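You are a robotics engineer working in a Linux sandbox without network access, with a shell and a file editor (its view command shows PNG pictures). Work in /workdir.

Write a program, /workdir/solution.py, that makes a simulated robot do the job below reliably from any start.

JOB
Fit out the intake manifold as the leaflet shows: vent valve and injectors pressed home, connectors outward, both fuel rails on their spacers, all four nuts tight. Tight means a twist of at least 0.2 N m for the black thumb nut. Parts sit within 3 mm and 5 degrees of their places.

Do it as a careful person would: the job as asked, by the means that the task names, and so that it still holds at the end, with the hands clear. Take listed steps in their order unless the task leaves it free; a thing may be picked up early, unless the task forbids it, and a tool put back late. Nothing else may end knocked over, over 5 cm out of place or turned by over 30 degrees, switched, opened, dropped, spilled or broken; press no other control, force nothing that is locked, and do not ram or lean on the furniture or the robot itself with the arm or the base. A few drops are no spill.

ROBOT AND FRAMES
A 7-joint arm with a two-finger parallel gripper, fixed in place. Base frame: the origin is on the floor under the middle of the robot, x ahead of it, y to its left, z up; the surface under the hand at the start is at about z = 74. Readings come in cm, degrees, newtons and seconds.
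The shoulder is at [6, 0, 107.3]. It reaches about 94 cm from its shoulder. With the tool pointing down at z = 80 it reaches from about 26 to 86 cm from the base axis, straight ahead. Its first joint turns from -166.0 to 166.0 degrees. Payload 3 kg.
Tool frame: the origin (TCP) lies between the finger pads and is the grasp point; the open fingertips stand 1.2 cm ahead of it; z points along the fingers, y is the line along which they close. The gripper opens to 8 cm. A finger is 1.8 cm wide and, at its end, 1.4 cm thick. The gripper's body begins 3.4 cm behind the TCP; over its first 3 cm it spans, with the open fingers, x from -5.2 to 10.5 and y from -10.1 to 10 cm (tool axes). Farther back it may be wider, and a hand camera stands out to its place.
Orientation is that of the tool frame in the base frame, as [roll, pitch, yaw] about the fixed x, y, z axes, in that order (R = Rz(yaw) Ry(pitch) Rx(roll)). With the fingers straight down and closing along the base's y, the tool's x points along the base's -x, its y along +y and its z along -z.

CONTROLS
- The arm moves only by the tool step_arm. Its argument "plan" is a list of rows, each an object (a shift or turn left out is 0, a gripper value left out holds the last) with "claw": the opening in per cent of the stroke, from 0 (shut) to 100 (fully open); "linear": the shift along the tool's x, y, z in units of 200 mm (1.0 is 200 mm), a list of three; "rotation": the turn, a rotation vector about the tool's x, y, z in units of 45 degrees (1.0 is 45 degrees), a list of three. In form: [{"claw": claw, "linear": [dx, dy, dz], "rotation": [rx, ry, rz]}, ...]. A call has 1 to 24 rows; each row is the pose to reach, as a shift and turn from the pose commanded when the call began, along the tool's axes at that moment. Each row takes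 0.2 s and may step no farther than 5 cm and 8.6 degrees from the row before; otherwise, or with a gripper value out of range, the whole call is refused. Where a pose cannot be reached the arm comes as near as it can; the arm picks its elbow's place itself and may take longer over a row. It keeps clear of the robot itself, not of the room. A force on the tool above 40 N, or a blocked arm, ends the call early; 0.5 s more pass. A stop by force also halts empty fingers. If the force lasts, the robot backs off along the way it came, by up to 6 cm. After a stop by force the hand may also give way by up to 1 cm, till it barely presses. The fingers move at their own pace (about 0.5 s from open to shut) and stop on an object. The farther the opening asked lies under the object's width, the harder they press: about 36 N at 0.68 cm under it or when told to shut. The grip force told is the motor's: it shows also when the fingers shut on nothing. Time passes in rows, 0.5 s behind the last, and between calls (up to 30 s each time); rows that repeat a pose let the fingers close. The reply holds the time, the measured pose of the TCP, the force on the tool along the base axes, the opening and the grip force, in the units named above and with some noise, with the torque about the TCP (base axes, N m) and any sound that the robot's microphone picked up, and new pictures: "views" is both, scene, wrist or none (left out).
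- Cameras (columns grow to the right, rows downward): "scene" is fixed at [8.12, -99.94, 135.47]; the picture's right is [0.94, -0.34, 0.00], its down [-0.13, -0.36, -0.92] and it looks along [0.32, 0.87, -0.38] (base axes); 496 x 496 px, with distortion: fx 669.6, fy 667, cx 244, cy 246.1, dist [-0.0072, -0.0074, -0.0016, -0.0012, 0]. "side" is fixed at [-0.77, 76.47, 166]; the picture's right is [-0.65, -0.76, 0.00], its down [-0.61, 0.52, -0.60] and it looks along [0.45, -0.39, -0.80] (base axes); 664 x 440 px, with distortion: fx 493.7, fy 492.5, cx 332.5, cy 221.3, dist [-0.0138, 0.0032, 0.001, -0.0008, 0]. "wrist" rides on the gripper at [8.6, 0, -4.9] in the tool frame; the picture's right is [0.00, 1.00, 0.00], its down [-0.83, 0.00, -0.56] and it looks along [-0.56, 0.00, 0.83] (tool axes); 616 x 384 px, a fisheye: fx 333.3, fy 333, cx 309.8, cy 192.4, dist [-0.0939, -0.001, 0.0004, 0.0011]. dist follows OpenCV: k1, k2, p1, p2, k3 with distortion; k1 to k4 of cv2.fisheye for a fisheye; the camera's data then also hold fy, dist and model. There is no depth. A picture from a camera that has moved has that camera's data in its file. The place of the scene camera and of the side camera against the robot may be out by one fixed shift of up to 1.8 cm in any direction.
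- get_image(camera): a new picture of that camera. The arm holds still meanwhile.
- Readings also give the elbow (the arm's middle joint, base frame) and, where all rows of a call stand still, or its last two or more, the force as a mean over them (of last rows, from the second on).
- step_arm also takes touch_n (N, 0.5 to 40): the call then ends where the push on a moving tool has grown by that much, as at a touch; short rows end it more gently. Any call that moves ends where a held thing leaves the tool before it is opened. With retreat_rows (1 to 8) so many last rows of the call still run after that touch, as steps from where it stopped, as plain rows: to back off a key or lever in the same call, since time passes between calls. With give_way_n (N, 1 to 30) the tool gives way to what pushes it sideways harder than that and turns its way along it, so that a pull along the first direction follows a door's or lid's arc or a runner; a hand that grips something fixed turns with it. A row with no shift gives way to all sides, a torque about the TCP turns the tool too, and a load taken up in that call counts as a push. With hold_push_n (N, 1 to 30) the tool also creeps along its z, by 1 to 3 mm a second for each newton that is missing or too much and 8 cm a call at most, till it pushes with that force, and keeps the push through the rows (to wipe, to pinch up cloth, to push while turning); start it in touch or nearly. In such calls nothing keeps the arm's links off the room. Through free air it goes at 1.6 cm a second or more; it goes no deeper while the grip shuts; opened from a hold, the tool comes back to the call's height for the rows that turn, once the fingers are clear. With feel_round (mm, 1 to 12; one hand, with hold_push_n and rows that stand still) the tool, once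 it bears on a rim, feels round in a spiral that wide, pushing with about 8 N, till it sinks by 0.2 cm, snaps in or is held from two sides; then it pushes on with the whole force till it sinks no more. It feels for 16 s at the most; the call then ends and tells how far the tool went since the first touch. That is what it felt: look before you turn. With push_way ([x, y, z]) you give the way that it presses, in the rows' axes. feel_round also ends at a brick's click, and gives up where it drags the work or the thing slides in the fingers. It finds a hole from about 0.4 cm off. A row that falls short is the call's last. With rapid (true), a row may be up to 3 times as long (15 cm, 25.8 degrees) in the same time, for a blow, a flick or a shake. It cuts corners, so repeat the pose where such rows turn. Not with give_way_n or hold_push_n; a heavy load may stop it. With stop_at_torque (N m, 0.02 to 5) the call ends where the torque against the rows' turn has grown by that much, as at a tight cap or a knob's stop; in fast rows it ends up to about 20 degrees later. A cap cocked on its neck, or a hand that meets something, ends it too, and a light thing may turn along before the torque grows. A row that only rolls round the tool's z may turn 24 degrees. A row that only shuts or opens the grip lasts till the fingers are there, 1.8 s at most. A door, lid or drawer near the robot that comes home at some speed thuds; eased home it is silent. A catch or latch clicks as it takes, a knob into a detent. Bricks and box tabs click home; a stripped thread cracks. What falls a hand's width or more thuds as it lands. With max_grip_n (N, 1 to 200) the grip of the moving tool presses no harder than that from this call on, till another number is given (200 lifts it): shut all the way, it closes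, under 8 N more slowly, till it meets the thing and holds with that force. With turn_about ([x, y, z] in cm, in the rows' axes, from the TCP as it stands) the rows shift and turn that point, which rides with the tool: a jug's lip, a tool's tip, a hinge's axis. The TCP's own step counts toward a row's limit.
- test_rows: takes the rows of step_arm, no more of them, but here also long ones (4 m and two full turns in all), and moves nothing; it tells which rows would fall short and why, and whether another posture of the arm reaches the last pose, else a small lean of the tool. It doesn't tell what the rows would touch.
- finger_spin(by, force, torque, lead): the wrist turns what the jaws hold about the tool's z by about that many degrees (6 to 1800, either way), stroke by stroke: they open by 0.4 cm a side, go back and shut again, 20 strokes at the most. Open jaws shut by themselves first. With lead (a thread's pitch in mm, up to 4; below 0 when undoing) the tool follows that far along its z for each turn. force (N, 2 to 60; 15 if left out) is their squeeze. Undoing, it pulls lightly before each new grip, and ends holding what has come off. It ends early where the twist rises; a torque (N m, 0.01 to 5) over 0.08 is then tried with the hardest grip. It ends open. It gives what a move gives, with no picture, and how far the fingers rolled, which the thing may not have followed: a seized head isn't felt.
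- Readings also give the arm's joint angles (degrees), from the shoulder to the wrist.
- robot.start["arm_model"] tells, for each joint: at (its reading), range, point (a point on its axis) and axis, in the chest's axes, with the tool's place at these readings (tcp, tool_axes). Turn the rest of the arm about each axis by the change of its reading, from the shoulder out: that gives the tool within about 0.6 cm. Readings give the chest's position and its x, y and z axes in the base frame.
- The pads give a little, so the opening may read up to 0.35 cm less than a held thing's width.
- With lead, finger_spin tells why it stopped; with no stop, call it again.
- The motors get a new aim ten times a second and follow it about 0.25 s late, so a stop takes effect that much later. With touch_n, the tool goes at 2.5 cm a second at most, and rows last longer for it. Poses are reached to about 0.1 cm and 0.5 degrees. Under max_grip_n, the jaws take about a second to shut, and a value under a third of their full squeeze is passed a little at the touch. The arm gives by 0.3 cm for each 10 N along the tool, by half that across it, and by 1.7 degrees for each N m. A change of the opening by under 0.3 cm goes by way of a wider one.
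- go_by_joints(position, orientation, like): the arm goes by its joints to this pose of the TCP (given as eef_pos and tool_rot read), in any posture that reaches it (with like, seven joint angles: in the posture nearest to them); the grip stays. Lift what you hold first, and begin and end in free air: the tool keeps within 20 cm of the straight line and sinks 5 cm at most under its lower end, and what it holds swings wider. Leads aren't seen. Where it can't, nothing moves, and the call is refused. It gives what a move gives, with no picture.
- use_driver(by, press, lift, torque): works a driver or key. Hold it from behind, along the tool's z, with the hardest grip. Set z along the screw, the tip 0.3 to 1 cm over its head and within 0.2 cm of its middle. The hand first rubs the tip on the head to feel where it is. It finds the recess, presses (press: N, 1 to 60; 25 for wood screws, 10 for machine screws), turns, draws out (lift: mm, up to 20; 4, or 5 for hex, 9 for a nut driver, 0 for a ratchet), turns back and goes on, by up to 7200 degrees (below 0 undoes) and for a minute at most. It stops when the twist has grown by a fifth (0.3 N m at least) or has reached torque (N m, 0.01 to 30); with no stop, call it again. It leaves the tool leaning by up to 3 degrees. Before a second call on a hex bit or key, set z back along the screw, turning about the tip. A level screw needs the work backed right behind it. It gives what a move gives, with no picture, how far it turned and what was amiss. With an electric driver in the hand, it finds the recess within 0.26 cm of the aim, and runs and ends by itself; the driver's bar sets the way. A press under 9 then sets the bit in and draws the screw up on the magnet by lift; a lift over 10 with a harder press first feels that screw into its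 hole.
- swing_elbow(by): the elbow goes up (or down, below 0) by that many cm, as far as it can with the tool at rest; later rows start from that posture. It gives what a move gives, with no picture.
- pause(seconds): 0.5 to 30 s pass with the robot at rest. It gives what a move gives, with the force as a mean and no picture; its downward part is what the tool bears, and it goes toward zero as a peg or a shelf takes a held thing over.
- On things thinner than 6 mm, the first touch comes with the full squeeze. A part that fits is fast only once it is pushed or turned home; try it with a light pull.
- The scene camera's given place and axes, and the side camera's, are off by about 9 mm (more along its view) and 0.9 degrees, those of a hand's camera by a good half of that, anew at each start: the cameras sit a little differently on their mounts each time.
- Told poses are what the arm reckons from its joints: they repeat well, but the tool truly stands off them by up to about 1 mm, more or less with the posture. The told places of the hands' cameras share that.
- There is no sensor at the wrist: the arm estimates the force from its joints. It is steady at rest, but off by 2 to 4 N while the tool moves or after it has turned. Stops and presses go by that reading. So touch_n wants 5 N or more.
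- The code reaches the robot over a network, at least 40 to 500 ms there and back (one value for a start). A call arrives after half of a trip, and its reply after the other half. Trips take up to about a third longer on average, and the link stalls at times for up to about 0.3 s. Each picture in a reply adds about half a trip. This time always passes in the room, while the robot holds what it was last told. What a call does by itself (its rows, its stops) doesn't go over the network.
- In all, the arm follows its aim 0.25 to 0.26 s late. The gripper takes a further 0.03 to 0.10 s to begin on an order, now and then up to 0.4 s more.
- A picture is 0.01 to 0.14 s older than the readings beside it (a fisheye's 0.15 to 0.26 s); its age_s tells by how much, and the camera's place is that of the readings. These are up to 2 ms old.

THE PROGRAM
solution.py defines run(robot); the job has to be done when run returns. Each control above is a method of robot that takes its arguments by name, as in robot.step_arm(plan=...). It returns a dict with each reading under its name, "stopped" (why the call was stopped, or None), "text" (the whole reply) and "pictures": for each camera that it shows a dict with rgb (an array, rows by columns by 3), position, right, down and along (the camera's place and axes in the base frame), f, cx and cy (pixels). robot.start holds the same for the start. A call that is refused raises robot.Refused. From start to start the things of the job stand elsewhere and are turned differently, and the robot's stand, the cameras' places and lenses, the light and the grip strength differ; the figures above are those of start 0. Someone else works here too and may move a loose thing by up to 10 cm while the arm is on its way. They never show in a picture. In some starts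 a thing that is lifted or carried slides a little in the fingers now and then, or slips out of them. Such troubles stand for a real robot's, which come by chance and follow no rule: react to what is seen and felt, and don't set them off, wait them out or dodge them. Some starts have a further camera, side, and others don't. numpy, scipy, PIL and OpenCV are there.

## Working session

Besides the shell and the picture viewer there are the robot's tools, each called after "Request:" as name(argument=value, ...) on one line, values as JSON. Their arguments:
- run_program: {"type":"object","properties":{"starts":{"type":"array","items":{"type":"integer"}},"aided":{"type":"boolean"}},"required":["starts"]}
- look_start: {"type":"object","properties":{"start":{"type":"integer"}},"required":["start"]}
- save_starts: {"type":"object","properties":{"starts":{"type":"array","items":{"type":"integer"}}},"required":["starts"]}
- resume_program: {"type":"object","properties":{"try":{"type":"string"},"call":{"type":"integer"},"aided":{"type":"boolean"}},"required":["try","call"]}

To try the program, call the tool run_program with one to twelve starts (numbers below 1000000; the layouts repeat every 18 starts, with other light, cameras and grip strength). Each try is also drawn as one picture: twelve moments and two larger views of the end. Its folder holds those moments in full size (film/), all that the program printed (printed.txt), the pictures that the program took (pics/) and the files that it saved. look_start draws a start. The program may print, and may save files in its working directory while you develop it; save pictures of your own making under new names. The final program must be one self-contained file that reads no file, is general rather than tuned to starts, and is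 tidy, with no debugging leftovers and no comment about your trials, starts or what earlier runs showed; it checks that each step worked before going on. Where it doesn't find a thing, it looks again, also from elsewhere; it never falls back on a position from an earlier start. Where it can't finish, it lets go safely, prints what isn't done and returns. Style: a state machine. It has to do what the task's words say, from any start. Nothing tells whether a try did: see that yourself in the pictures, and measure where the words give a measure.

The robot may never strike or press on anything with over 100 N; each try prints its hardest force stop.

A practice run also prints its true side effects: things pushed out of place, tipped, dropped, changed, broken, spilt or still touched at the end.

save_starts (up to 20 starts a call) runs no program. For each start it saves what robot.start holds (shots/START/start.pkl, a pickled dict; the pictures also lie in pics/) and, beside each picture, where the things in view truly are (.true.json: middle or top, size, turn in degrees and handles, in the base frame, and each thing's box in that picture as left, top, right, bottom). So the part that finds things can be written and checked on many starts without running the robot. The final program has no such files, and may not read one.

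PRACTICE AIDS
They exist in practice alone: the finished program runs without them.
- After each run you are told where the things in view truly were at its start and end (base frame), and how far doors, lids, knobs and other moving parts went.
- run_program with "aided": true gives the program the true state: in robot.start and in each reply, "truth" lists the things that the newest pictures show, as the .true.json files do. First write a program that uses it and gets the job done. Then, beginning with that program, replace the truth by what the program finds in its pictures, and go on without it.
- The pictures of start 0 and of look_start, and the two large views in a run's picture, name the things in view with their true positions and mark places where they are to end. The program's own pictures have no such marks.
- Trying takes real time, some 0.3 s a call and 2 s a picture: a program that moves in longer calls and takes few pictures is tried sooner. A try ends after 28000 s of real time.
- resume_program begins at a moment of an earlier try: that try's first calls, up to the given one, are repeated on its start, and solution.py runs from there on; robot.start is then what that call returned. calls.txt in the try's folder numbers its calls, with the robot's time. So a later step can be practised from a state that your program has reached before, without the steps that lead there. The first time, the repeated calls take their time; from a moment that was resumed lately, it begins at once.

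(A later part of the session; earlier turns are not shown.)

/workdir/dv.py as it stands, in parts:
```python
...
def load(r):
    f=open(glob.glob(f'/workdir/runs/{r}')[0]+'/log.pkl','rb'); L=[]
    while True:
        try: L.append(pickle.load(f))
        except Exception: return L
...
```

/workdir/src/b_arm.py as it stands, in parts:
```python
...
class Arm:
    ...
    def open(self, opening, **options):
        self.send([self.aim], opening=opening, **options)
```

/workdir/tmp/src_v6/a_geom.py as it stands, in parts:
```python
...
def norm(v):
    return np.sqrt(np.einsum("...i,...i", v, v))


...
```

```bash
cd /workdir && python3 ls.py 032_start134 285:310 v; echo; python3 ls.py 032_start139 532:548 v
```

```text
  #285 1 p=[30.72 61.95 75.7] F=[.0 .2 -.7] gap=6.06/0
  #286 4 p=[31.17 62.66 81.1] F=[-.8 .0 -1.0] gap=6.06/0
== SEARCH injector t=754
  #287 go_by_joints p=[29.19 61.57 94.65] F=[-2.2 5.7 -.2] gap=6.06/0
  #288 5P p=[29.19 61.57 94.66] F=[-2.1 5.9 -.3] gap=7.98/0
  #289 go_by_joints p=[31.13 60.78 94.64] F=[.9 1.9 -1.6] gap=7.98/0
  #290 5P p=[31.13 60.78 94.64] F=[1.6 1.9 -1.2] gap=7.98/0
== CHOOSE injector t=768
== PICK injector t=768
  #291 10P p=[29.82 62.21 82.44] F=[-.6 .0 -1.0] gap=4.98/0
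confirm 3 .70 [.15 1.56] at [-48.3 13.8 .9] t90 TRUE [-.04 -.04 -.06] t90 y-173.0/10
grasp c2.2 w3.7/5.0 True [-48.9 14.2 1.4] h141 p0 r0
  #292 4 p=[29.82 62.21 82.45] F=[-.4 -.9 -.1] gap=4.98/0
  #293 15 {touch_n: 7} p=[29.75 62.22 75.38] F=[1.0 4.0 -1.0] gap=4.98/0
  #294 1 {max_grip_n: 200} p=[29.75 62.22 75.38] F=[1.0 4.1 -.9] gap=3.45/37
  #295 4 p=[29.77 62.21 78.45] F=[-.5 2.8 -1.8] gap=3.45/36
== RIGHT injector t=781
  #296 24 p=[53.76 18.31 89.65] F=[1.6 .1 -3.5] gap=3.45/35
  #297 14 p=[68.83 1.95 85.18] F=[1.0 1.1 -.7] gap=3.45/36
  #298 3 {max_grip_n: 3} p=[68.84 1.95 85.17] F=[1.4 1.0 -1.0] gap=3.54/4
  #299 11 {touch_n: 14} p=[68.85 1.95 80.66] F=[-.8 2.1 -3.2] gap=3.54/4
  #300 1 {max_grip_n: 200} p=[68.85 1.95 80.65] F=[-.2 1.7 -3.2] gap=3.48/34
  #301 8P p=[69.38 1.42 85.18] F=[-1.8 .1 -4.1] gap=3.48/34
hold .81 [.09 -.74 .41] slant 22.3 [.42 7.46] at [22.2 -.9 10.1] t22 TRUE [.34 -.07 -.33] t20 y-45.0/118
== FIT injector t=799
placing c1.3 [-16.77 -10.2 5.] [-16.5 -10.9 9.4] h-163 p-22 r0
  #302 24 p=[55.17 17.07 91.78] F=[-1.3 -1.0 -2.9] gap=0.00/25 row 15: the held thing left the tool; the commanded pose is
SETBACK the injector slipped out
== RECOVER injector t=804
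  #303 1 p=[55.21 17.02 91.82] F=[-1.3 .3 -2.5] gap=0.99/0
  #304 4 p=[56.0 16.36 97.32] F=[-3.0 .3 -2.1] gap=0.99/0
== SEARCH injector t=807
  #305 go_by_joints p=[54.35 17.91 103.63] F=[-3.5 6.8 -.1] gap=0.99/0
  #306 5P p=[54.35 17.91 103.67] F=[-3.3 6.5 -.3] gap=7.98/0
  #307 go_by_joints p=[55.07 15.99 103.64] F=[-2.0 1.9 -2.0] gap=7.98/0
  #308 5P p=[55.03 15.92 103.75] F=[-1.3 2.4 -3.6] gap=7.98/0
  #309 11P p=[51.67 14.27 114.25] F=[.1 3.1 -1.1] gap=7.98/0
  #310 go_by_joints p=[59.19 18.53 114.16] F=[-2.0 -.8 -1.8] gap=7.98/0


  #532 4 p=[40.8 -6.22 91.52] F=[-.9 .6 .6] gap=3.10/0
== CHECK fuel rail t=1374
  #533 13P p=[38.23 -14.9 97.84] F=[3.1 -.8 3.8] gap=8.00/0
  #534 10P p=[47.14 -19.04 98.28] F=[2.9 -1.5 2.6] gap=8.00/0
  #535 11P p=[47.57 5.78 98.24] F=[3.6 -2.2 5.4] gap=8.00/0
  #536 10P p=[37.77 4.39 97.85] F=[5.3 -.7 6.1] gap=8.00/0
check .83 [.07 -.02 -.13] [-. -. .1] at [-.1 -9. 11.5] t0 TRUE [.04 .1 -.02] t0 y-90.0/90
== CHOOSE fuel rail t=1385
== PICK nut t=1385
  #537 13P p=[32.79 -16.59 81.93] F=[4.9 .8 4.8] gap=4.00/0
confirm 3 .79 [.07 20.69] at [10.6 -14.7 .8] t0 TRUE [.04 -.01 .05] t0 y-17.0/-6
grasp c1.9 w2.6/4.0 True [10.6 -14.7 1.8] h90 p-29 r0
  #538 4 p=[32.79 -16.59 81.93] F=[4.3 1.0 4.6] gap=4.00/0
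  #539 15 {touch_n: 7} p=[36.26 -16.67 75.82] F=[-.4 -1.9 -1.6] gap=4.00/0
  #540 1 {max_grip_n: 200} p=[36.26 -16.67 75.82] F=[-.4 -2.0 -1.7] gap=2.50/23
  #541 4 p=[36.21 -16.69 78.86] F=[1.7 .2 -.5] gap=2.50/23
== RIGHT nut t=1399
== FIT nut t=1399
placing c0.7 [-11.18 -7.8 12.8] [-11.2 -7.9 14.6] h-114 p-30 r0
  #542 go_by_joints p=[36.24 -16.69 84.82] F=[-2.1 -.5 -2.5] gap=2.50/23
  #543 24 p=[44.94 -16.67 91.95] F=[1.9 -2.2 .3] gap=0.00/18 row 10: the held thing left the tool; the commanded pose is {heard: thud thud}
SETBACK the nut slipped out
== RECOVER nut t=1405
  #544 1 p=[44.94 -16.64 92.02] F=[.9 -1.6 -1.2] gap=1.00/0
  #545 4 p=[41.92 -17.89 96.44] F=[3.4 -1.8 -1.4] gap=1.00/0
== SEARCH nut t=1407
  #546 go_by_joints p=[45.15 -15.67 96.41] F=[-3.7 -1.1 -3.8] gap=1.00/0
  #547 5P p=[45.04 -15.59 94.76] F=[-4.3 .9 -4.9] gap=8.00/0
  #548 go_by_joints p=[44.79 -17.81 94.76] F=[1.6 -4.2 2.8] gap=8.00/0
```

```bash
cd /workdir && python3 ls.py 032_start133
```

```text
 LOCATE SURVEY
15 inj .79[-17.2 -15.5 1.] t90
17 val .68[47.4 -2.1 2.3] t1 c0.0 p0 >c0.0 H.87/1 felt [-.07 -.02 .1] snap C.67 [.12 .02 .02] [-.7 1.4 .]
40 inj .64[-22.3 7.4 1.1] t58 c13.6 p19 MOVE_ASIDE SEARCH
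54 inj .66[-4. -17.5 .9] t91 c2.3 p0 H.69/-20 >c1.0 H.77/-20 [.14 -.05 -.18] snap C.71 [-.15 -.1 -.17] [.2 1.5 .8] y-44.0/136
78 inj .72[-27.6 -18.6 .9] t90 c2.3 p0r-1 H.72/32 >c1.5 H.87/32 felt [-.04 -.03 -.16] snap C.62 [.23 -.1 -.07] [-1. -.8 13.6] y145.0/-31 ADJUST C.66 [.21 -.08 -.08] [-.8 -.9 2.1] y133.0/-43
116 inj .65[-29.7 13.9 1.8] t91 c2.8 p-9r-1 H.80/24 >c0.6 H.79/24 felt [-.05 -.25 -.26] snap C.63 [.19 -. -.08] [-.1 -.5 5.4] y135.0/-39 ADJUST C.62 [.2 -.05 .01] [.2 -.4 7.] y136.0/-38 ADJUST C.62 [.18 -.03 -.04] [-.2 -.4 6.6] y136.0/-38 ADJUST C.63 [.18 .02 -.06] [.3 -.5 13.] y143.0/-32 ADJUST C.67 [.17 -.06 -.04] [-.5 -.6 5.5] y136.0/-39
196 inj .72[-43. -11. .9] t90 c2.2 p0 H.71/-17 >c1.0 H.71/-17 H.77/-17 [.05 .01 -.12] snap C.64 [.21 -.05 -.1] [-.9 -.9 .1] y135.0/-45
224 inj .60[43.4 9.7 1.4] t59 c1.8 p0 | SETBACK the injector slipped out SEARCH
239 inj .73[25.5 -3.5 1.4] t92 c3.2 p-9r2 H.74/-13 >c1.9 H.80/-13 [. -.03 -.08] snap C.62 [-.07 -.26 -.19] [-1.1 1. -1.1] y-45.0/134
265 inj .63[-13.3 -16.4 1.] t90 c9.9 p-9 MOVE_ASIDE SEARCH
278 inj .00[-17.2 -15.5 1.] t90 .13/1[-15.2 -15.7 3.3] t1 SEARCH SURVEY
300 inj .61[-46.4 -7.6 .9] t90 c2.2 p0 H.71/-16 >c1.0 H.79/-17 [-.02 -.04 -.01] snap C.71 [-.06 -.1 -.26] [-. 1.3 -.4] y-44.0/135
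326 inj .51[-39.4 1.4 .9] t90 c8.6 p0 MOVE_ASIDE SEARCH
339 inj .54[-43.9 -5.8 .9] t91 c2.2 p0 H.74/-18 H.82/18 H.78/-8 >c2.6 H.77/-7 [.1 -.06 -.12] snap C.66 [.23 -.09 -.03] [-1.7 -1.2 7.7] y138.0/-37 ADJUST C.68 [.24 -.1 -.05] [-1.9 -1. 6.] y136.0/-39 ADJUST C.69 [.25 -.1 -.01] [-1.6 -1.4 4.5] y136.0/-40 ADJUST C.67 [.24 -.1 -.01] [-1.7 -.9 6.3] y136.0/-39 ADJUST C.68 [.22 -.08 -.03] [-1.3 -.9 4.5] y136.0/-40 SURVEY C.21 [.06 .19 .77] [-.1 11.2 -120.8] SURVEY C.24 [-.05 .27 .72] [7.6 9.9 -112.1] SURVEY LEAVE
```

View /workdir/runs/032_start133/film.png

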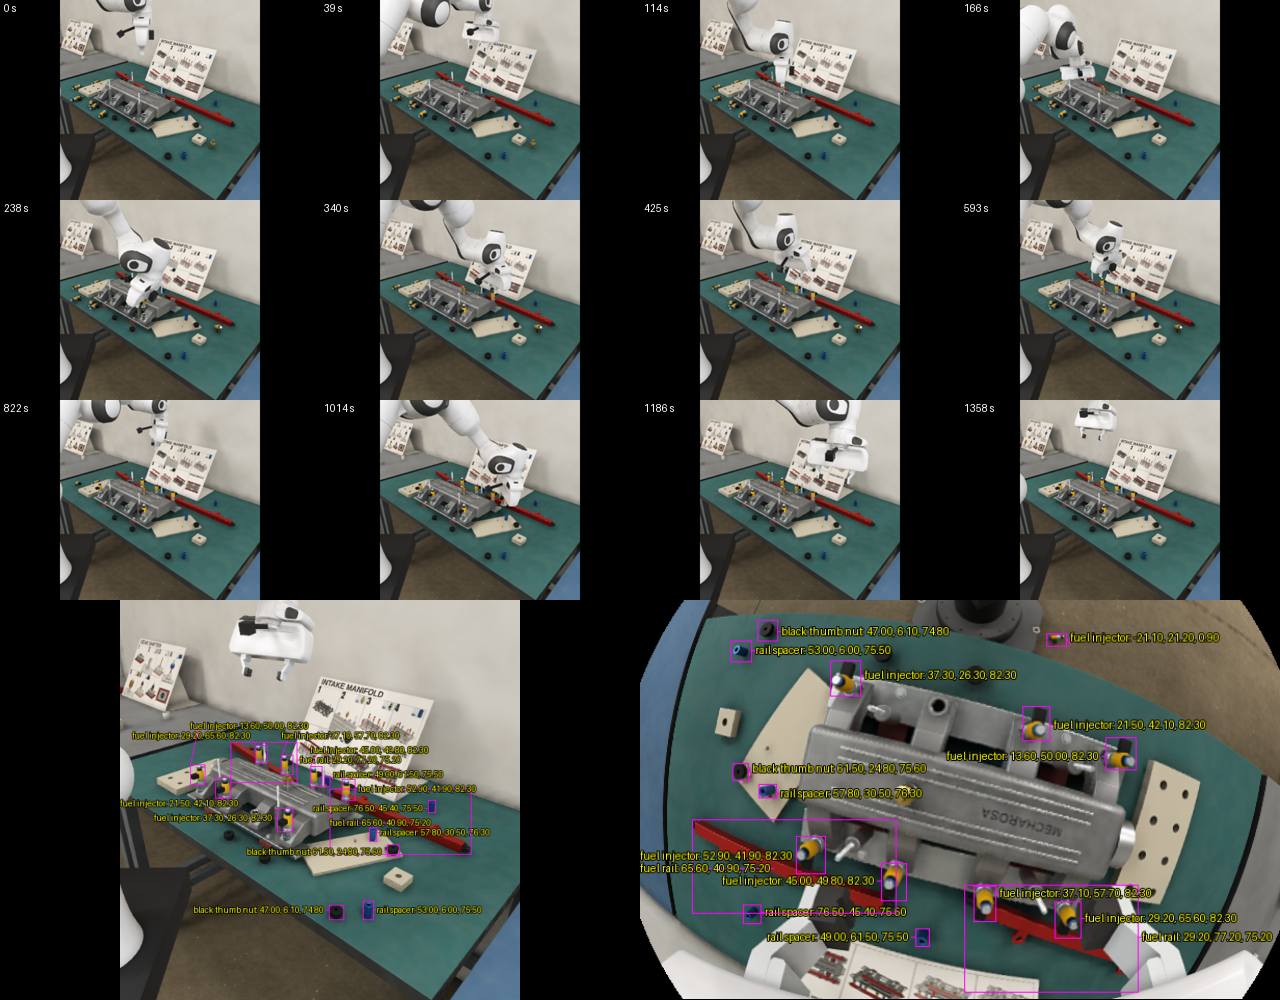

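```bash
cd /workdir && cat > tj.py <<'E'
import sys,pickle,numpy as np
# tj.py RUN name : changes in the truth of things with this name
f=open(f'runs/{sys.argv[1]}/log.pkl','rb'); last=[]
while True:
    try: d=pickle.load(f)
    except EOFError: break
    if d.get('heard'): print(d['n'],'heard',d['heard'])
    l=[t for t in d.get('truth') or [] if sys.argv[2] in t['name']]
    for t in l:
        c=np.array(t['centre'])
        if not any(np.linalg.norm(c-o)<0.3 for o in last) and np.linalg.norm(c-d['eef_pos'])>3:
            last.append(c); print(d['n'],d['tag'],t['centre'],t['yaw'],t['tilt'])
E
python3 tj.py 032_start133 injector; python3 ls.py 032_start133 264:282 v;  python3 ls.py 032_start133 14:17 v; python3 ls.py 032_start133 53:62 v
```

```text
0 start [-5.0, 68.7, 74.9] -32.0 90
0 start [6.4, 74.9, 74.9] 137.0 90
0 start [9.9, 47.1, 74.9] -179.0 90
0 start [12.1, 43.8, 74.9] 157.0 90
0 start [18.0, 36.4, 74.9] -21.0 90
0 start [0.5, 52.4, 74.9] 134.0 90
0 start [22.1, 76.8, 75.7] -46.0 90
0 start [22.7, 66.8, 75.5] -20.0 58
32 heard snap
49 MOVE_ASIDE [70.8, 22.2, 75.5] 5.0 58
72 heard snap
76 FIT [37.3, 26.3, 82.3] -44.0 0
94 heard snap
99 heard pop
100 FIT [52.8, 42.0, 82.3] 145.0 0
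105 heard snap
132 heard snap
138 FIT [45.0, 49.8, 82.3] 135.0 0
159 heard pop
160 heard snap
172 heard pop
173 heard snap
185 heard pop
187 heard snap
216 heard snap
222 FIT [37.1, 57.7, 82.3] 135.0 0
233 RIGHT [48.9, 25.5, 75.7] 30.0 90
258 heard snap
263 FIT [13.6, 50.0, 82.3] -45.0 0
269 PICK [0.9, 43.7, 69.6] -127.0 62
269 PICK [11.8, 44.4, 75.1] 132.0 82
270 heard thud
270 PICK [-21.1, 21.2, 0.9] 75.0 90
270 PICK [12.9, 43.2, 77.6] 132.0 82
271 MOVE_ASIDE [-4.7, 73.1, 78.2] 131.0 82
272 MOVE_ASIDE [-5.2, 73.4, 78.1] 131.0 82
273 MOVE_ASIDE [-5.2, 73.4, 75.2] 131.0 82
319 heard snap
323 FIT [21.5, 42.1, 82.3] -44.0 0
335 MOVE_ASIDE [-2.0, 72.9, 74.9] 137.0 90
370 heard snap
376 FIT [29.1, 65.6, 82.3] 138.0 0
381 heard pop
384 heard snap
395 heard pop
399 heard snap
408 heard pop
409 heard snap
421 heard pop
424 heard snap

  #264 12P p=[12.86 46.04 92.72] F=[1.9 1.4 2.3] gap=7.99/0
  #265 10P p=[14.08 54.44 92.57] F=[.9 -.9 1.5] gap=7.99/0
check .62 [-.07 -.26 -.19] [-1.1 1. -1.1] at [-16.8 -10.8 8.1] t1 TRUE [.2 -.04 .09] t0 y-45.0/134
== CHOOSE injector t=714
== PICK injector t=714
  #266 11P p=[10.37 41.75 82.43] F=[2.0 .8 1.2] gap=3.40/0
confirm 3 .63 [.13 .64] at [-13.3 -16.4 1.] t90 TRUE [.01 -.02 .25] t90 y157.0/-20
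grasp c9.9 w1.9/3.4 False [-12.9 -19.2 1.5] h119 p-9 r0
  #267 5 p=[10.08 40.45 82.52] F=[2.0 .1 1.9] gap=3.40/0
  #268 15 {touch_n: 7} p=[10.46 41.65 75.65] F=[.5 .4 .2] gap=3.40/0
  #269 1 {max_grip_n: 200} p=[10.46 41.65 75.64] F=[.7 .1 .0] gap=1.27/34
  #270 4 p=[11.51 40.5 78.21] F=[.7 -1.8 -1.2] gap=1.27/34 {heard: thud}
== MOVE_ASIDE injector t=731
  #271 22 p=[-6.11 70.37 78.68] F=[-.2 -.2 .4] gap=1.27/34
  #272 3 p=[-6.66 70.75 78.67] F=[-.6 .5 -1.2] gap=1.27/34
  #273 10 {touch_n: 6} p=[-6.66 70.73 75.66] F=[1.7 -.8 .8] gap=1.27/34
  #274 1 p=[-6.66 70.73 75.67] F=[1.6 -.5 1.2] gap=2.79/0
  #275 4 p=[-6.9 69.79 81.06] F=[1.1 .1 -.2] gap=2.79/0
== SEARCH injector t=744
  #276 12P p=[-6.04 72.43 94.74] F=[-.1 .4 1.5] gap=7.97/0
  #277 go_by_joints p=[-3.95 72.66 94.93] F=[-.1 -.6 -1.3] gap=7.97/0
  #278 5P p=[-3.95 72.64 94.75] F=[-.3 -1.4 -.8] gap=7.97/0
== CHOOSE injector t=754
== PICK injector t=754
  #279 17P p=[9.1 44.13 82.52] F=[.8 -1.0 -.3] gap=3.42/0
confirm 3 .00 [.04 1.22] at [-17.2 -15.5 1.] t90
confirm 1 .13 [2.24 92.57] at [-15.2 -15.7 3.3] t1
== SEARCH injector t=759
  #280 19P p=[8.87 46.89 94.71] F=[.7 -.1 1.7] gap=7.99/0
  #281 go_by_joints p=[10.97 46.74 94.86] F=[-.6 -.4 -1.9] gap=7.99/0
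  #282 5P p=[10.95 46.73 94.85] F=[-.9 -.2 -1.4] gap=7.99/0

  #14 10P p=[55.93 15.04 103.29] F=[.2 1.1 2.5] gap=7.99/0
  #15 10P p=[34.3 27.81 103.3] F=[-1.1 .2 .2] gap=7.99/0
== SURVEY t=48
== CHOOSE t=48
== PICK injector t=48
  #16 go_by_joints p=[9.75 47.13 103.34] F=[-.5 .3 1.3] gap=7.99/0
  #17 9P p=[9.78 47.13 82.71] F=[.6 1.8 1.0] gap=7.00/0
confirm 3 .79 [.1 1.37] at [-17.2 -15.5 1.] t90 TRUE [.02 -.11 .26] t90 y-179.0/1
== CHOOSE injector t=83
== PICK vent valve t=83

  #53 go_by_joints p=[71.34 20.95 94.89] F=[.0 -.1 .2] gap=7.97/0
  #54 5P p=[71.25 20.93 94.83] F=[.5 -.6 .3] gap=7.97/0
== CHOOSE injector t=198
== PICK injector t=198
  #55 20P p=[17.69 35.75 82.25] F=[2.2 1.1 .9] gap=4.97/0
confirm 3 .66 [.06 1.15] at [-4. -17.5 .9] t91 TRUE [.03 -.04 .15] t90 y-21.0/155
grasp c2.3 w3.7/5.0 True [-3.6 -18.1 1.4] h114 p0 r0
  #56 4 p=[17.82 35.86 82.62] F=[2.0 2.2 1.1] gap=4.97/0
  #57 15 {touch_n: 7} p=[17.81 35.84 75.6] F=[-.5 -2.7 -.6] gap=4.97/0
  #58 1 {max_grip_n: 200} p=[17.82 35.84 75.61] F=[-.4 -2.7 -.6] gap=3.49/34
  #59 4 p=[17.77 35.78 78.63] F=[-1.4 -1.9 -1.2] gap=3.49/34
== RIGHT injector t=216
  #60 24 p=[45.05 32.98 86.46] F=[.5 -1.2 .6] gap=3.47/34
  #61 5 p=[47.62 30.44 85.4] F=[.9 -2.4 2.0] gap=3.47/34
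  #62 3 {max_grip_n: 3} p=[47.62 30.45 85.39] F=[1.0 -2.2 2.3] gap=3.57/5
```

```bash
cd /workdir && cat pv.py; python3 pv.py 032_start133 17,266 2
```

```text
from fv import *
# pv.py RUN n1,n2,.. cols [scale] : pictures with world overlay
run=sys.argv[1]; V=views(run); ims=[]
for n in map(int,sys.argv[2].split(',')):
    v=[v for v in V if v.n<=n][-1]; w,si,m,_=state(run,n); v.remount(m); k=float(sys.argv[4]) if sys.argv[4:] else 1
    im=cv2.resize(bgr(v.rgb*si.gain,.75),None,fx=k,fy=k,interpolation=cv2.INTER_CUBIC)
    for t in w.things[2:]:
        P=t.pose(t.shape.points[::3]) if t.shape is not PEGS else t.pose(t.shape.solids[:,:3]+UP)
        for p in v.project(P)*k+(k-1)/2:
            if abs(p).max()<5000: cv2.circle(im,(int(p[0]*16),int(p[1]*16)),10,(255,0,255),-1,cv2.LINE_AA,4)
    ims.append(label(im,v.n))
save(mont(ims,int(sys.argv[3])))
```

View /workdir/v/a.png

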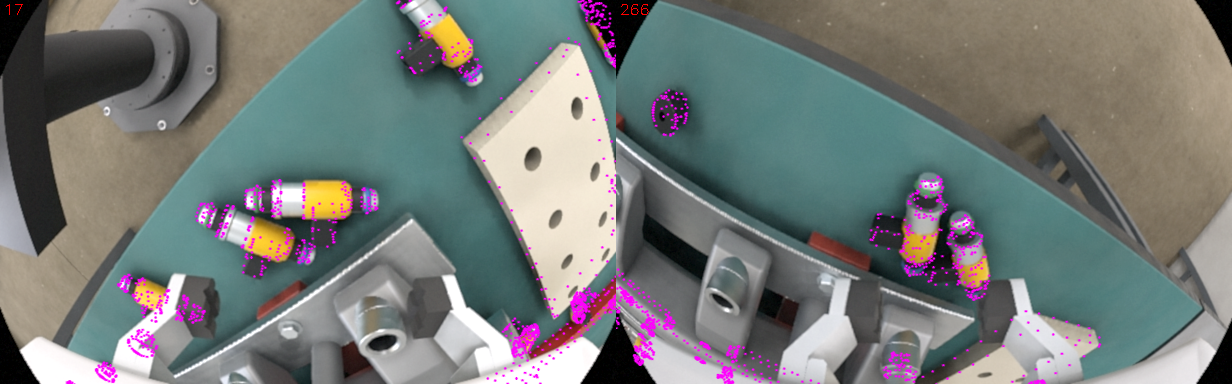

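```bash
cd /workdir && python3 ls.py 032_start134 300:460 | cut -c1-600; python3 pv.py 032_start134 306,308,309,311 2; python3 tj.py 032_start134 injector | tail -8
```

```text
 H.81/22 >c1.3 | SETBACK the injector slipped out SEARCH SURVEY
326 inj .77[-12.2 -14.9 .9] t90 c10.1 p-19 MOVE_ASIDE SEARCH
340 inj .62[-46.1 -10. .9] t90 c1.9 p0 H.78/-19 >c0.3 H.83/-19 [.02 .01 -.04] snap C.70 [-.06 -. -.07] [.4 .8 1.2] y-43.0/136
365 inj .78[-24.7 12.1 .9] t89 c9.7 p29 MOVE_ASIDE SEARCH
378 inj .73[-48.1 11.7 .9] t89 c1.9 p0 H.73/-24 >c0.6 H.75/-25 [-.09 .11 .16] snap C.72 [. .03 -.06] [.2 -.2 -.2] y135.0/-45 SURVEY C.18 [-.36 -.71 1.51] [-10.9 -2.1 52.1] SURVEY C.19 [.16 .16 .34] [-3.9 -10.7 136.] SURVEY LEAVE
286 MOVE_ASIDE [30.0, 61.6, 74.9] -173.0 90
302 FIT [54.8, 5.8, 78.0] 121.0 155
336 MOVE_ASIDE [14.7, 43.2, 74.9] 164.0 90
358 heard snap
362 FIT [42.7, 13.8, 82.3] -43.0 0
374 MOVE_ASIDE [28.7, 60.0, 74.9] -33.0 90
396 heard snap
400 FIT [50.4, 37.3, 82.3] 135.0 0
```

View /workdir/v/a.png

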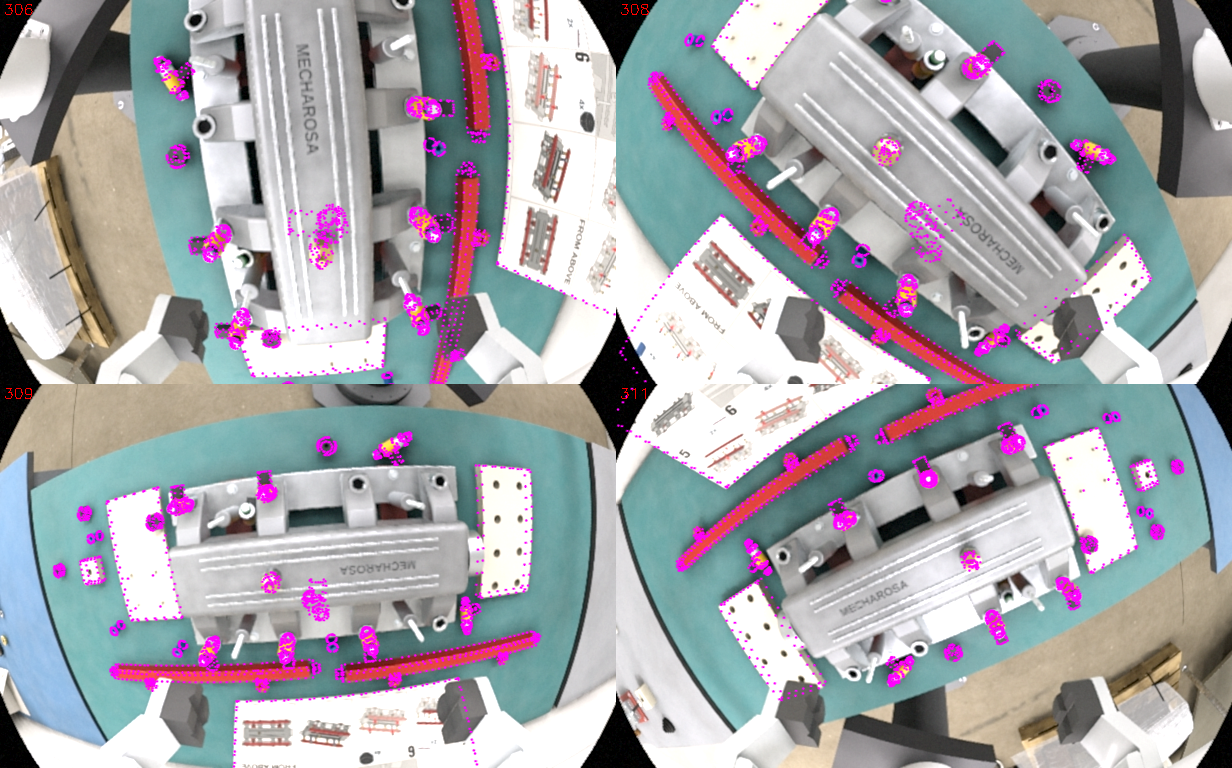

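```bash
cd /workdir && cat src/c_shapes.py src/d_world.py
```

```text
# ----------------------------------------------------------------------------- shapes

YELLOW, BRASS, RED, BLUE, GREEN, BLACK, METAL, BRIGHT, WOOD, PAPER, MAT, OTHER = range(12)


def evidence(rgb):
    """How much balanced colours look like each of the materials above, from 0 to 1."""
    r, g, b = np.moveaxis(rgb, -1, 0)
    top, least = np.maximum(np.maximum(r, g), b) + 10, np.minimum(np.minimum(r, g), b)
    warm, teal, gold = (r - b) / top, (g - r) / top, (g - b) / top
    tint = np.maximum(abs(warm), abs(teal))
    return np.stack([
        ramp(gold, 0.22, 0.42) * ramp(teal, 0.12, 0),
        ramp(gold, 0.14, 0.26) * ramp(warm, -0.02, 0.1) * ramp(teal, -0.45, -0.3),
        ramp(teal, -0.3, -0.55) * ramp(gold, 0.3, 0.15),
        ramp(gold, -0.1, -0.28) * ramp(warm, -0.25, -0.45),
        ramp(gold, 0.1, 0.22) * ramp(teal, 0.1, 0.25),
        ramp(top, 130, 90) * ramp(tint, 0.26, 0.15),
        ramp(top, 60, 130) * ramp(tint, 0.28, 0.12),
        ramp(least, 40, 280),
        ramp(least, 80, 120) * ramp(warm, 0.04, 0.1) * ramp(gold, 0.3, 0.2),
        ramp(least, 80, 130) * ramp(tint, 0.22, 0.12),
        ramp(teal, 0.14, 0.24) * ramp(abs(gold), 0.2, 0.12),
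        0 * top], -1)


class Shape:
    """A thing's outside, made of turned outlines and blocks.

    turned: (x, y, [(radius, z, material up to here), ...]), from the foot round to the top
    blocks: (middle, half sizes, material)
    rods:   (middle, half length, radius), the bulk of the turned parts for keeping clear
    """

    def __init__(self, name, turned=(), blocks=(), rods=(), key=OTHER, rests=(), grain=0.25):
        self.name, self.key, self.grain = name, key, grain
        self.round = not blocks
        self.bands = np.array([(x, y, *a[:2], b[0], b[1] + 1e-3 * (a[1] == b[1]), b[2])
                               for x, y, line in turned for a, b in zip(line, line[1:])]).reshape(-1, 7)
        self.blocks = np.array([(*middle, *half, material) for middle, half, material in blocks]).reshape(-1, 7)
        self.solids = np.array([(*middle, *half, 0) for middle, half, _ in blocks]
                               + [(*middle, 0, 0, half, radius) for middle, half, radius in rods])
        self.boxes = np.c_[self.solids[:, :3], self.solids[:, 3:6] + self.solids[:, 6:] * [1, 1, 0]]
        self.rims, self.skin = [], []
        for band in self.bands:
            self.cover_band(*band)
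        for block in self.blocks:
            self.cover_block(block[:3], block[3:6], block[6])
        self.rims, self.skin = np.unique(np.round(self.rims, 2), axis=0), np.array(self.skin)
        self.points = self.rims[:, :3]
        self.middle = (self.points.min(0) + self.points.max(0)) / 2
        self.height, self.radius = self.points[:, 2].max(), self.points[:, 0].max()
        self.core = self.middle * UP
        marked = self.skin[self.skin[:, 6] == key, :3]
        self.mark = marked.mean(0) if len(marked) else self.middle
        self.rests = [np.eye(3), *rests]

    def cover_band(self, x, y, r0, z0, r1, z1, material):
        for r, z in ((r0, z0), (r1, z1)):
            self.rims += [(x + r * c, y + r * s, z, -s, c, 0) for c, s, _ in circle(4 * int(1.6 * r / self.grain + 1)) if r]
        length = np.hypot(r1 - r0, z1 - z0)
        count = int(length * (r0 + r1) * np.pi / (2 * self.grain) ** 2) + 1
        for k in range(count):
            t, c, s = (k + 0.5) / count, np.cos(2.4 * len(self.skin)), np.sin(2.4 * len(self.skin))
            r, out = r0 + t * (r1 - r0), (z1 - z0) / length
            self.skin.append((x + r * c, y + r * s, z0 + t * (z1 - z0), out * c, out * s, (r0 - r1) / length, material))

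    def cover_block(self, middle, half, material):
        def steps(size, pitch):
            count = int(2 * size / pitch) + 1
            return ((np.arange(count) + 0.5) / count * 2 - 1) * size

        for k in range(3):
            (a, b, c), (ha, hb, hc) = np.roll(np.eye(3), k, 0), np.roll(half, k)
            for side in (-1, 1):
                self.rims += [(*(middle + t * a + side * hb * b + other * hc * c), *a)
                              for other in (-1, 1) for t in steps(ha, min(self.grain, ha / 2))]
                self.skin += [(*(middle + side * ha * a + s * b + t * c), *(side * a), material)
                              for s in steps(hb, 2.2 * self.grain) for t in steps(hc, 2.2 * self.grain)]

    def aspects(self):
        """Some points of the skin, directions all round, and how much each point tells when seen from each."""
        skin, ways = self.skin[::len(self.skin) // 130 + 1], sphere(200)
        share = np.bincount(skin[:, 6].astype(int))[skin[:, 6].astype(int)]
        shown = [self.cast(eye, unit(skin[:, :3] - eye))[0] > norm(skin[:, :3] - eye) - 0.1 for eye in self.middle + 40 * ways]
        return skin, ways, shown * ramp(ways @ skin[:, 3:6].T, 0.1, 0.7) / np.sqrt(share)

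    def outline(self, eye):
        """Points, with directions, on all rims and on the flanks of turned parts as seen from eye."""
        found = [self.rims]
        for x, y, r0, z0, r1, z1, _ in self.bands:
            away = eye[:2] - (x, y)
            share = (r0 + (r1 - r0) * (eye[2] - z0) / (z1 - z0)) / (norm(away) + 1e-9)
            count = int(abs(z1 - z0) / self.grain + 0.7)
            if abs(share) < 1 and count:
                t = (np.arange(count)[:, None] + 0.5) / count
                for a in np.arctan2(away[1], away[0]) + np.arccos(share) * np.array([-1, 1]):
                    foot, top = (np.array([x + r * np.cos(a), y + r * np.sin(a), z]) for r, z in ((r0, z0), (r1, z1)))
                    found.append(np.c_[foot + t * (top - foot), np.tile(unit(top - foot), (count, 1))])
        found = np.concatenate(found)
        return found[:, :3], found[:, 3:]

    def cast(self, eye, rays):
        """How far each ray goes until it meets the shape, and which material it meets."""
        x, y, r0, z0, r1, z1, material = self.bands.T
        dx, dy, dz = rays.T[:, :, None]
        slope = (r1 - r0) / (z1 - z0)
        radius, x, y = r0 + slope * (eye[2] - z0), eye[0] - x, eye[1] - y
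        a, b = dx ** 2 + dy ** 2 - (slope * dz) ** 2 + 1e-12, x * dx + y * dy - radius * slope * dz
        square = b * b - a * (x * x + y * y - radius ** 2)
        depths = [np.full((len(rays), 1), 1e5)]
        for sign in (-1, 1):
            t = (sign * np.sqrt(np.maximum(square, 0)) - b) / a
            z = eye[2] + t * dz
            depths.append(np.where((square > 0) & (t > 0) & ((z - z0) * (z - z1) <= 0), t, np.inf))
        depths.append(enter_boxes(eye - self.blocks[:, :3], rays[:, None], self.blocks[:, 3:6]))
        depths = np.concatenate(depths, 1)
        return depths.min(1), np.r_[OTHER, material, material, self.blocks[:, 6]].astype(int)[depths.argmin(1)]


def enter_boxes(eye, rays, half):
    """How far rays go until they enter boxes; all is given in the boxes' own frames."""
    inverse = 1 / (rays + 1e-12)
    middle, spread = -eye * inverse, half * abs(inverse)
    near, far = middle - spread, middle + spread
    near = np.maximum(np.maximum(near[..., 0], near[..., 1]), near[..., 2])
    far = np.minimum(np.minimum(far[..., 0], far[..., 1]), far[..., 2])
    return np.where((near < far) & (near > 0), near, np.inf)


def slab(name, x, y, z, material):
    return Shape(name, blocks=[((0, 0, z / 2), (x / 2, y / 2, z / 2), material)], key=material, grain=0.12 * np.sqrt(x + y))


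# The manifold's frame: on the bench under its middle, x from the throttle to the blind end.
PITCH, PORT_ROW, STUD_ROW = 11.18, 10.2, 7.8
PORTS = np.array([[k * PITCH, side * PORT_ROW, 6.3] for side in (-1, 1) for k in (-1.5, -0.5, 0.5, 1.5)])
POSTS = np.array([[k * PITCH, side * STUD_ROW, 9.0] for side in (-1, 1) for k in (-1, 1)])
VENT = np.array([6.0, 0.0, 10.3])
STUD_TOP = 14.3
LEDGE = np.array([20.0, 0.0, 9.0])  # the upper edge of the plenum's blind end

LYING, UPENDED = turn(EY, 90), turn(EY, 180)

MANIFOLD = Shape(
    "manifold",
    turned=[(x, y, [(1.2, z - 1.2), (1.2, z, OTHER), (bore + 0.22, z, BRIGHT), (bore, z - 0.25, BRIGHT),
                    (bore, z - 1.2, BLACK), (0, z - 1.19, BLACK)])
            for (x, y, z), bore in zip([VENT, *PORTS], [0.6] + 8 * [0.69])]
    + [(x, y, [(0.95, 1.8), (0.95, z, OTHER), (0.3, z, OTHER), (0.3, z + 0.7, OTHER), (0.3, STUD_TOP - 0.08, BRIGHT),
               (0.22, STUD_TOP, BRIGHT), (0, STUD_TOP, BRIGHT)]) for x, y, z in POSTS],
    rods=[((x, y, z - 1.2), 1.2, 1.2) for x, y, z in [*PORTS, VENT]]
    + [((x, y, z / 2), z / 2, 0.95) for x, y, z in POSTS] + [((x, y, STUD_TOP - 3), 3, 0.3) for x, y, _ in POSTS])
CASTING = Shape(
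    "casting",
    blocks=[((0, 0, 6), (20, 5, 3), METAL), ((-21.4, 0, 6), (1.4, 2.7, 2.7), METAL)]
    + [((0, side * 9.8, 1), (21.1, 2.5, 1.05), METAL) for side in (-1, 1)]
    + [((x, np.sign(y) * at, top / 2 + 1), (1.85, half, top / 2 - 1), METAL)
       for x, y, _ in PORTS for at, half, top in ((6, 1, 7.3), (7.6, 0.6, 6.7), (8.8, 0.6, 5.7), (10.5, 1.1, 4.6))], grain=9)
INJECTOR = Shape(
    "injector",
    turned=[(0, 0, [(0, 0), (0.44, 0, METAL), (0.54, 0.12, METAL), (0.54, 0.35, METAL), (0.67, 0.52, GREEN),
                    (0.56, 0.7, GREEN), (0.62, 0.8, METAL), (0.62, 1.38, BLACK), (0.95, 1.38, METAL),
                    (0.95, 1.68, METAL), (0.85, 1.68, METAL), (0.85, 2.9, METAL), (0.95, 2.9, YELLOW),
                    (0.95, 4.9, YELLOW), (0.65, 5.22, YELLOW), (0.62, 5.92, BLACK), (0.67, 6.1, BLUE),
                    (0.54, 6.27, BLUE), (0.54, 6.5, METAL), (0.44, 6.6, METAL), (0, 6.6, METAL)])],
    blocks=[((0, 1.7, 3.95), (0.68, 0.93, 0.57), BLACK)],
    rods=[((0, 0, 3.3), 3.3, 0.65), ((0, 0, 3.25), 1.9, 0.95)], key=YELLOW,
    rests=[LYING @ turn(UP, roll) for roll in (-10, 90, 190)] + [turn(EX, -58)])
VALVE = Shape(
    "vent valve",
    turned=[(0, 0, [(0, 0), (0.5, 0, BRASS), (0.55, 0.1, BRASS), (0.55, 1.08, BRASS), (0.98, 1.08, BRASS),
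                    (0.98, 2.7, BRASS), (0.4, 3.08, BRASS), (0.4, 3.58, BRASS), (0.49, 3.58, BRASS),
                    (0.35, 4.17, BRASS), (0, 4.17, BRASS)])],
    rods=[((0, 0, 2.1), 2.1, 0.5), ((0, 0, 1.95), 0.87, 1.0)], key=BRASS, rests=[LYING])
SPACER = Shape(
    "spacer",
    turned=[(0, 0, [(0, 0), (0.74, 0, BLUE), (0.8, 0.06, BLUE), (0.8, 2.94, BLUE), (0.74, 3, BLUE), (0, 3, BLUE)])],
    rods=[((0, 0, 1.5), 1.5, 0.8)], key=BLUE, rests=[LYING], grain=0.18)
NUT = Shape(
    "nut",
    turned=[(0, 0, [(0, 0), (0.8, 0, BLACK), (0.8, 0.6, BLACK), (1.28, 0.65, BLACK), (1.28, 1.6, BLACK),
                    (1.18, 1.7, BLACK), (0, 1.7, BLACK)])],
    rods=[((0, 0, 0.85), 0.85, 1.3)], key=BLACK, rests=[LYING, UPENDED], grain=0.2)
EARS = np.array([[k * PITCH, STUD_ROW - PORT_ROW, 1.6] for k in (-1, 1)])
RAIL = Shape(
    "fuel rail",
    turned=[(x, y, [(0.38, z), (1.0, z, RED), (1.0, z + 0.8, RED), (0.38, z + 0.8, RED), (0.38, z, RED)])
            for x, y, z in EARS],
    blocks=[((0, 0, 1.2), (20.1, 1.06, 1.16), RED)] + [((x, y + 0.95, z + 0.4), (0.8, 0.4, 0.4), RED) for x, y, z in EARS]
    + [((side * 20.6, 0, 1.2), (0.5, 0.6, 0.6), BLACK) for side in (-1, 1)],
    rods=[((x, y, z + 0.4), 0.4, 1.0) for x, y, z in EARS], key=RED, grain=0.4,
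    rests=[turn(EX, roll) for roll in (90, 180, 270)])
RACK = slab("injector rack", 11.1, 21.6, 1.9, WOOD)
BOARD = slab("peg board", 10.7, 21.6, 0.75, WOOD)
BLOCK = slab("valve block", 4.4, 4.4, 1.8, WOOD)
LEAFLET = slab("leaflet", 42.0, 0.3, 29.7, PAPER)
LEAFLET_LEAN = 28.6
PEGS = Shape("pegs", turned=[(0, 0, [(0.25, 0.75), (0.25, 2.0, WOOD)])],
             rods=[((x, y, 1.0), 1.0, 0.25) for x in (-2.65, 2.65) for y in (2.7, 8.0)])


# ------------------------------------------------------------------------------ world

class Thing:
    def __init__(self, shape, pose, score=1.0, views=(), seat=None):
        self.shape, self.pose, self.score = shape, pose, score
        self.seat = seat    # where it is fitted
        self.views = views  # the pictures it was found in
        self.hemmed = None  # whether parts yet to be fitted would bar the way to it

    @property
    def middle(self):
        return self.pose(self.shape.middle)


class Seat:
    """A part's place in the manifold's frame, and how far above it the part first meets its bore or stud."""

    def __init__(self, shape, place, depth):
        self.shape, self.depth = shape, depth
        self.pose = Pose(place, turn(UP, 0 if place[1] >= 0 else 180))
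        self.cramped = (shape is INJECTOR) * ramp(norm(level(place - VENT)), 21, 11)
        self.fast = False   # its part has snapped in, or is pressed or screwed down
        self.sound = False  # its part was found to be as it should
        self.done = False   # nothing more is to be done here
        self.corrections = 0


def leaflet_steps():
    """The seats, step by step."""
    return [[Seat(VALVE, VENT - 1.1 * UP, 1.1)],
            [Seat(INJECTOR, port - 1.3 * UP, 1.3) for port in PORTS],
            [Seat(SPACER, post, 5.3) for post in POSTS],
            [Seat(RAIL, np.array([0, side * PORT_ROW, 10.4]), 2.3) for side in (-1, 1)],
            [Seat(NUT, post + 3.8 * UP, 1.5) for post in POSTS]]


def hand_boxes(gap):
    """The hand's bulk in the tool frame, as rows of middle and half sizes. The fingers come first."""
    spans = [((-x, x), side * (gap / 2 + np.array(y)), z) for x, y, z in
             ((0.9, (0, 1.4), (-0.8, 1.2)), (0.95, (0.1, 1.85), (-1.6, -0.8)), (1.05, (0.3, 2.55), (-3.4, -1.6)))
             for side in (-1, 1)]
    spans += [((-2, 2), (-10.1, 10.1), (-9, -3.4)), ((-5.3, -2), (-1.7, 1.7), (-9, -4.5)),
              ((-3.2, 3.2), (-10.3, 10.3), (-12.3, -8.3)), ((6.3, 11), (-1.8, 1.8), (-9.5, -5.1)),
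              ((2, 6.5), (-1.8, 1.8), (-10, -7.3)), ((-4.6, 4.6), (-4.6, 4.6), (-27, -10)),
              ((-3.2, 3.2), (-9, -4), (-16, -11))]
    spans = np.array(spans)
    return np.c_[spans.mean(2), np.ptp(spans, axis=2) / 2]


def solids_of(things):
    """Middles, axes, half sizes and radii of all the boxes and rods of these things."""
    middles = np.concatenate([t.pose(t.shape.solids[:, :3]) for t in things])
    axes = np.concatenate([[t.pose.R] * len(t.shape.solids) for t in things])
    sizes = np.concatenate([t.shape.solids[:, 3:] for t in things])
    return middles, axes, sizes[:, :3], sizes[:, 3]


def clearance(poses, boxes, things, enough=2.0):
    """For each pose the gap between boxes that ride on it and the things; negative where they overlap."""
    p, R = stack(poses)
    middles, axes, half, radius = solids_of(things)
    bounds = half + radius[:, None] * [1, 1, 0]
    least = np.full(len(p), enough)
    for box in boxes:
        between = (p + R @ box[:3])[:, None] - middles
        rough = norm(np.maximum(abs(np.einsum("psi,sij->psj", between, axes)) - bounds, 0)) - norm(box[3:6])
        i, k = np.nonzero(rough < least[:, None])
        own = np.swapaxes(R[i], 1, 2) @ axes[k]
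        offset = np.einsum("ni,nij->nj", between[i, k], axes[k])
        crossed = np.cross(own[:, :, None], np.eye(3)).reshape(-1, 9, 3)
        lines = unit(np.concatenate([own, np.broadcast_to(np.eye(3), own.shape), crossed + 1e-6], 1))
        gaps = (abs(lines @ offset[..., None]) - abs(lines) @ half[k][..., None])[..., 0]
        gaps -= radius[k, None] * norm(lines[..., :2]) + abs(lines @ np.swapaxes(own, 1, 2)) @ box[3:6]
        np.minimum.at(least, i, gaps.max(1, initial=-99))
    return least


def lowest(poses, boxes):
    p, R = stack(poses)
    return p[:, 2] + (R[:, 2] @ boxes[:, :3].T - abs(R[:, 2]) @ boxes[:, 3:6].T).min(1)


class World:
    """What is known to be on the bench."""

    def __init__(self, frame):
        self.manifold, self.casting = Thing(MANIFOLD, frame), Thing(CASTING, frame)
        self.things = [self.manifold, self.casting]
        self.mat = None  # the outline of the bench's top

    @property
    def frame(self):
        return self.manifold.pose

    @property
    def bench(self):
        return self.frame.p[2]

    @property
    def bulky(self):
        return [t for t in self.things if t.shape is not PEGS]

    def others(self, *skipped):
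        return [t for t in self.things if t not in skipped]

    def loose(self, shape):
        return [t for t in self.things if t.shape is shape and t.seat is None]

    def fitted(self, shape):
        return [t for t in self.things if t.shape is shape and t.seat is not None]

    def margin(self, point):
        """How far inside the bench's edge a point lies."""
        return cv2.pointPolygonTest(self.mat, (float(point[0]), float(point[1])), True)

    def floor(self, point):
        """Height of what a thing at this point would lie on."""
        middles, axes, half, _ = solids_of([t for t in self.things if t.shape in (CASTING, RACK, BOARD, BLOCK)])
        drop = enter_boxes(np.einsum("si,sij->sj", point - middles, axes), -axes[:, 2], half).min()
        return max(self.bench, point[2] - drop)

    @staticmethod
    def explains(view, pixel, things):
        """Whether one of these things lies along the pixel's ray."""
        if not things:
            return False
        middles, axes, half, radius = solids_of(things)
        eye = np.einsum("si,sij->sj", view.pose.p - middles, axes)
        return np.isfinite(enter_boxes(eye, view.ray(pixel) @ axes, half + radius[:, None] * [0.9, 0.9, 0] + 0.1)).any()

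    @staticmethod
    def beside_fingers(view, points):
        fingers, rays = hand_boxes(view.gap)[:6], (points - view.pose.p) @ view.tool.R
        return enter_boxes(view.tool.local(view.pose.p) - fingers[:, :3], rays[:, None], fingers[:, 3:] + 0.1).min(1) > 1

    def hidden(self, eye, points, skipped=()):
        """Which points have a known thing in front of them."""
        rays, hidden = points - eye, np.zeros(len(points), bool)
        middles, axes, half, radius = solids_of(self.others(*skipped))
        half = half + radius[:, None] * [0.9, 0.9, 0]
        cone = angle(rays, rays.mean(0)).max() + np.degrees(np.arcsin(np.minimum(1, norm(half) / norm(middles - eye))))
        for k in np.nonzero((angle(middles - eye, rays.mean(0)) < cone) | (norm(half) > norm(middles - eye)))[0]:
            hidden |= enter_boxes((eye - middles[k]) @ axes[k], rays @ axes[k], half[k]) < 1 - 0.3 / norm(rays)
        return hidden

    def shows(self, view, points, skipped=()):
        """Which points lie in the picture with neither a finger nor a known thing in front."""
        seen = view.holds(view.project(points))
        if seen.any():
            seen[seen] = self.beside_fingers(view, points[seen]) & ~self.hidden(view.pose.p, points[seen], skipped)
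        return seen
```

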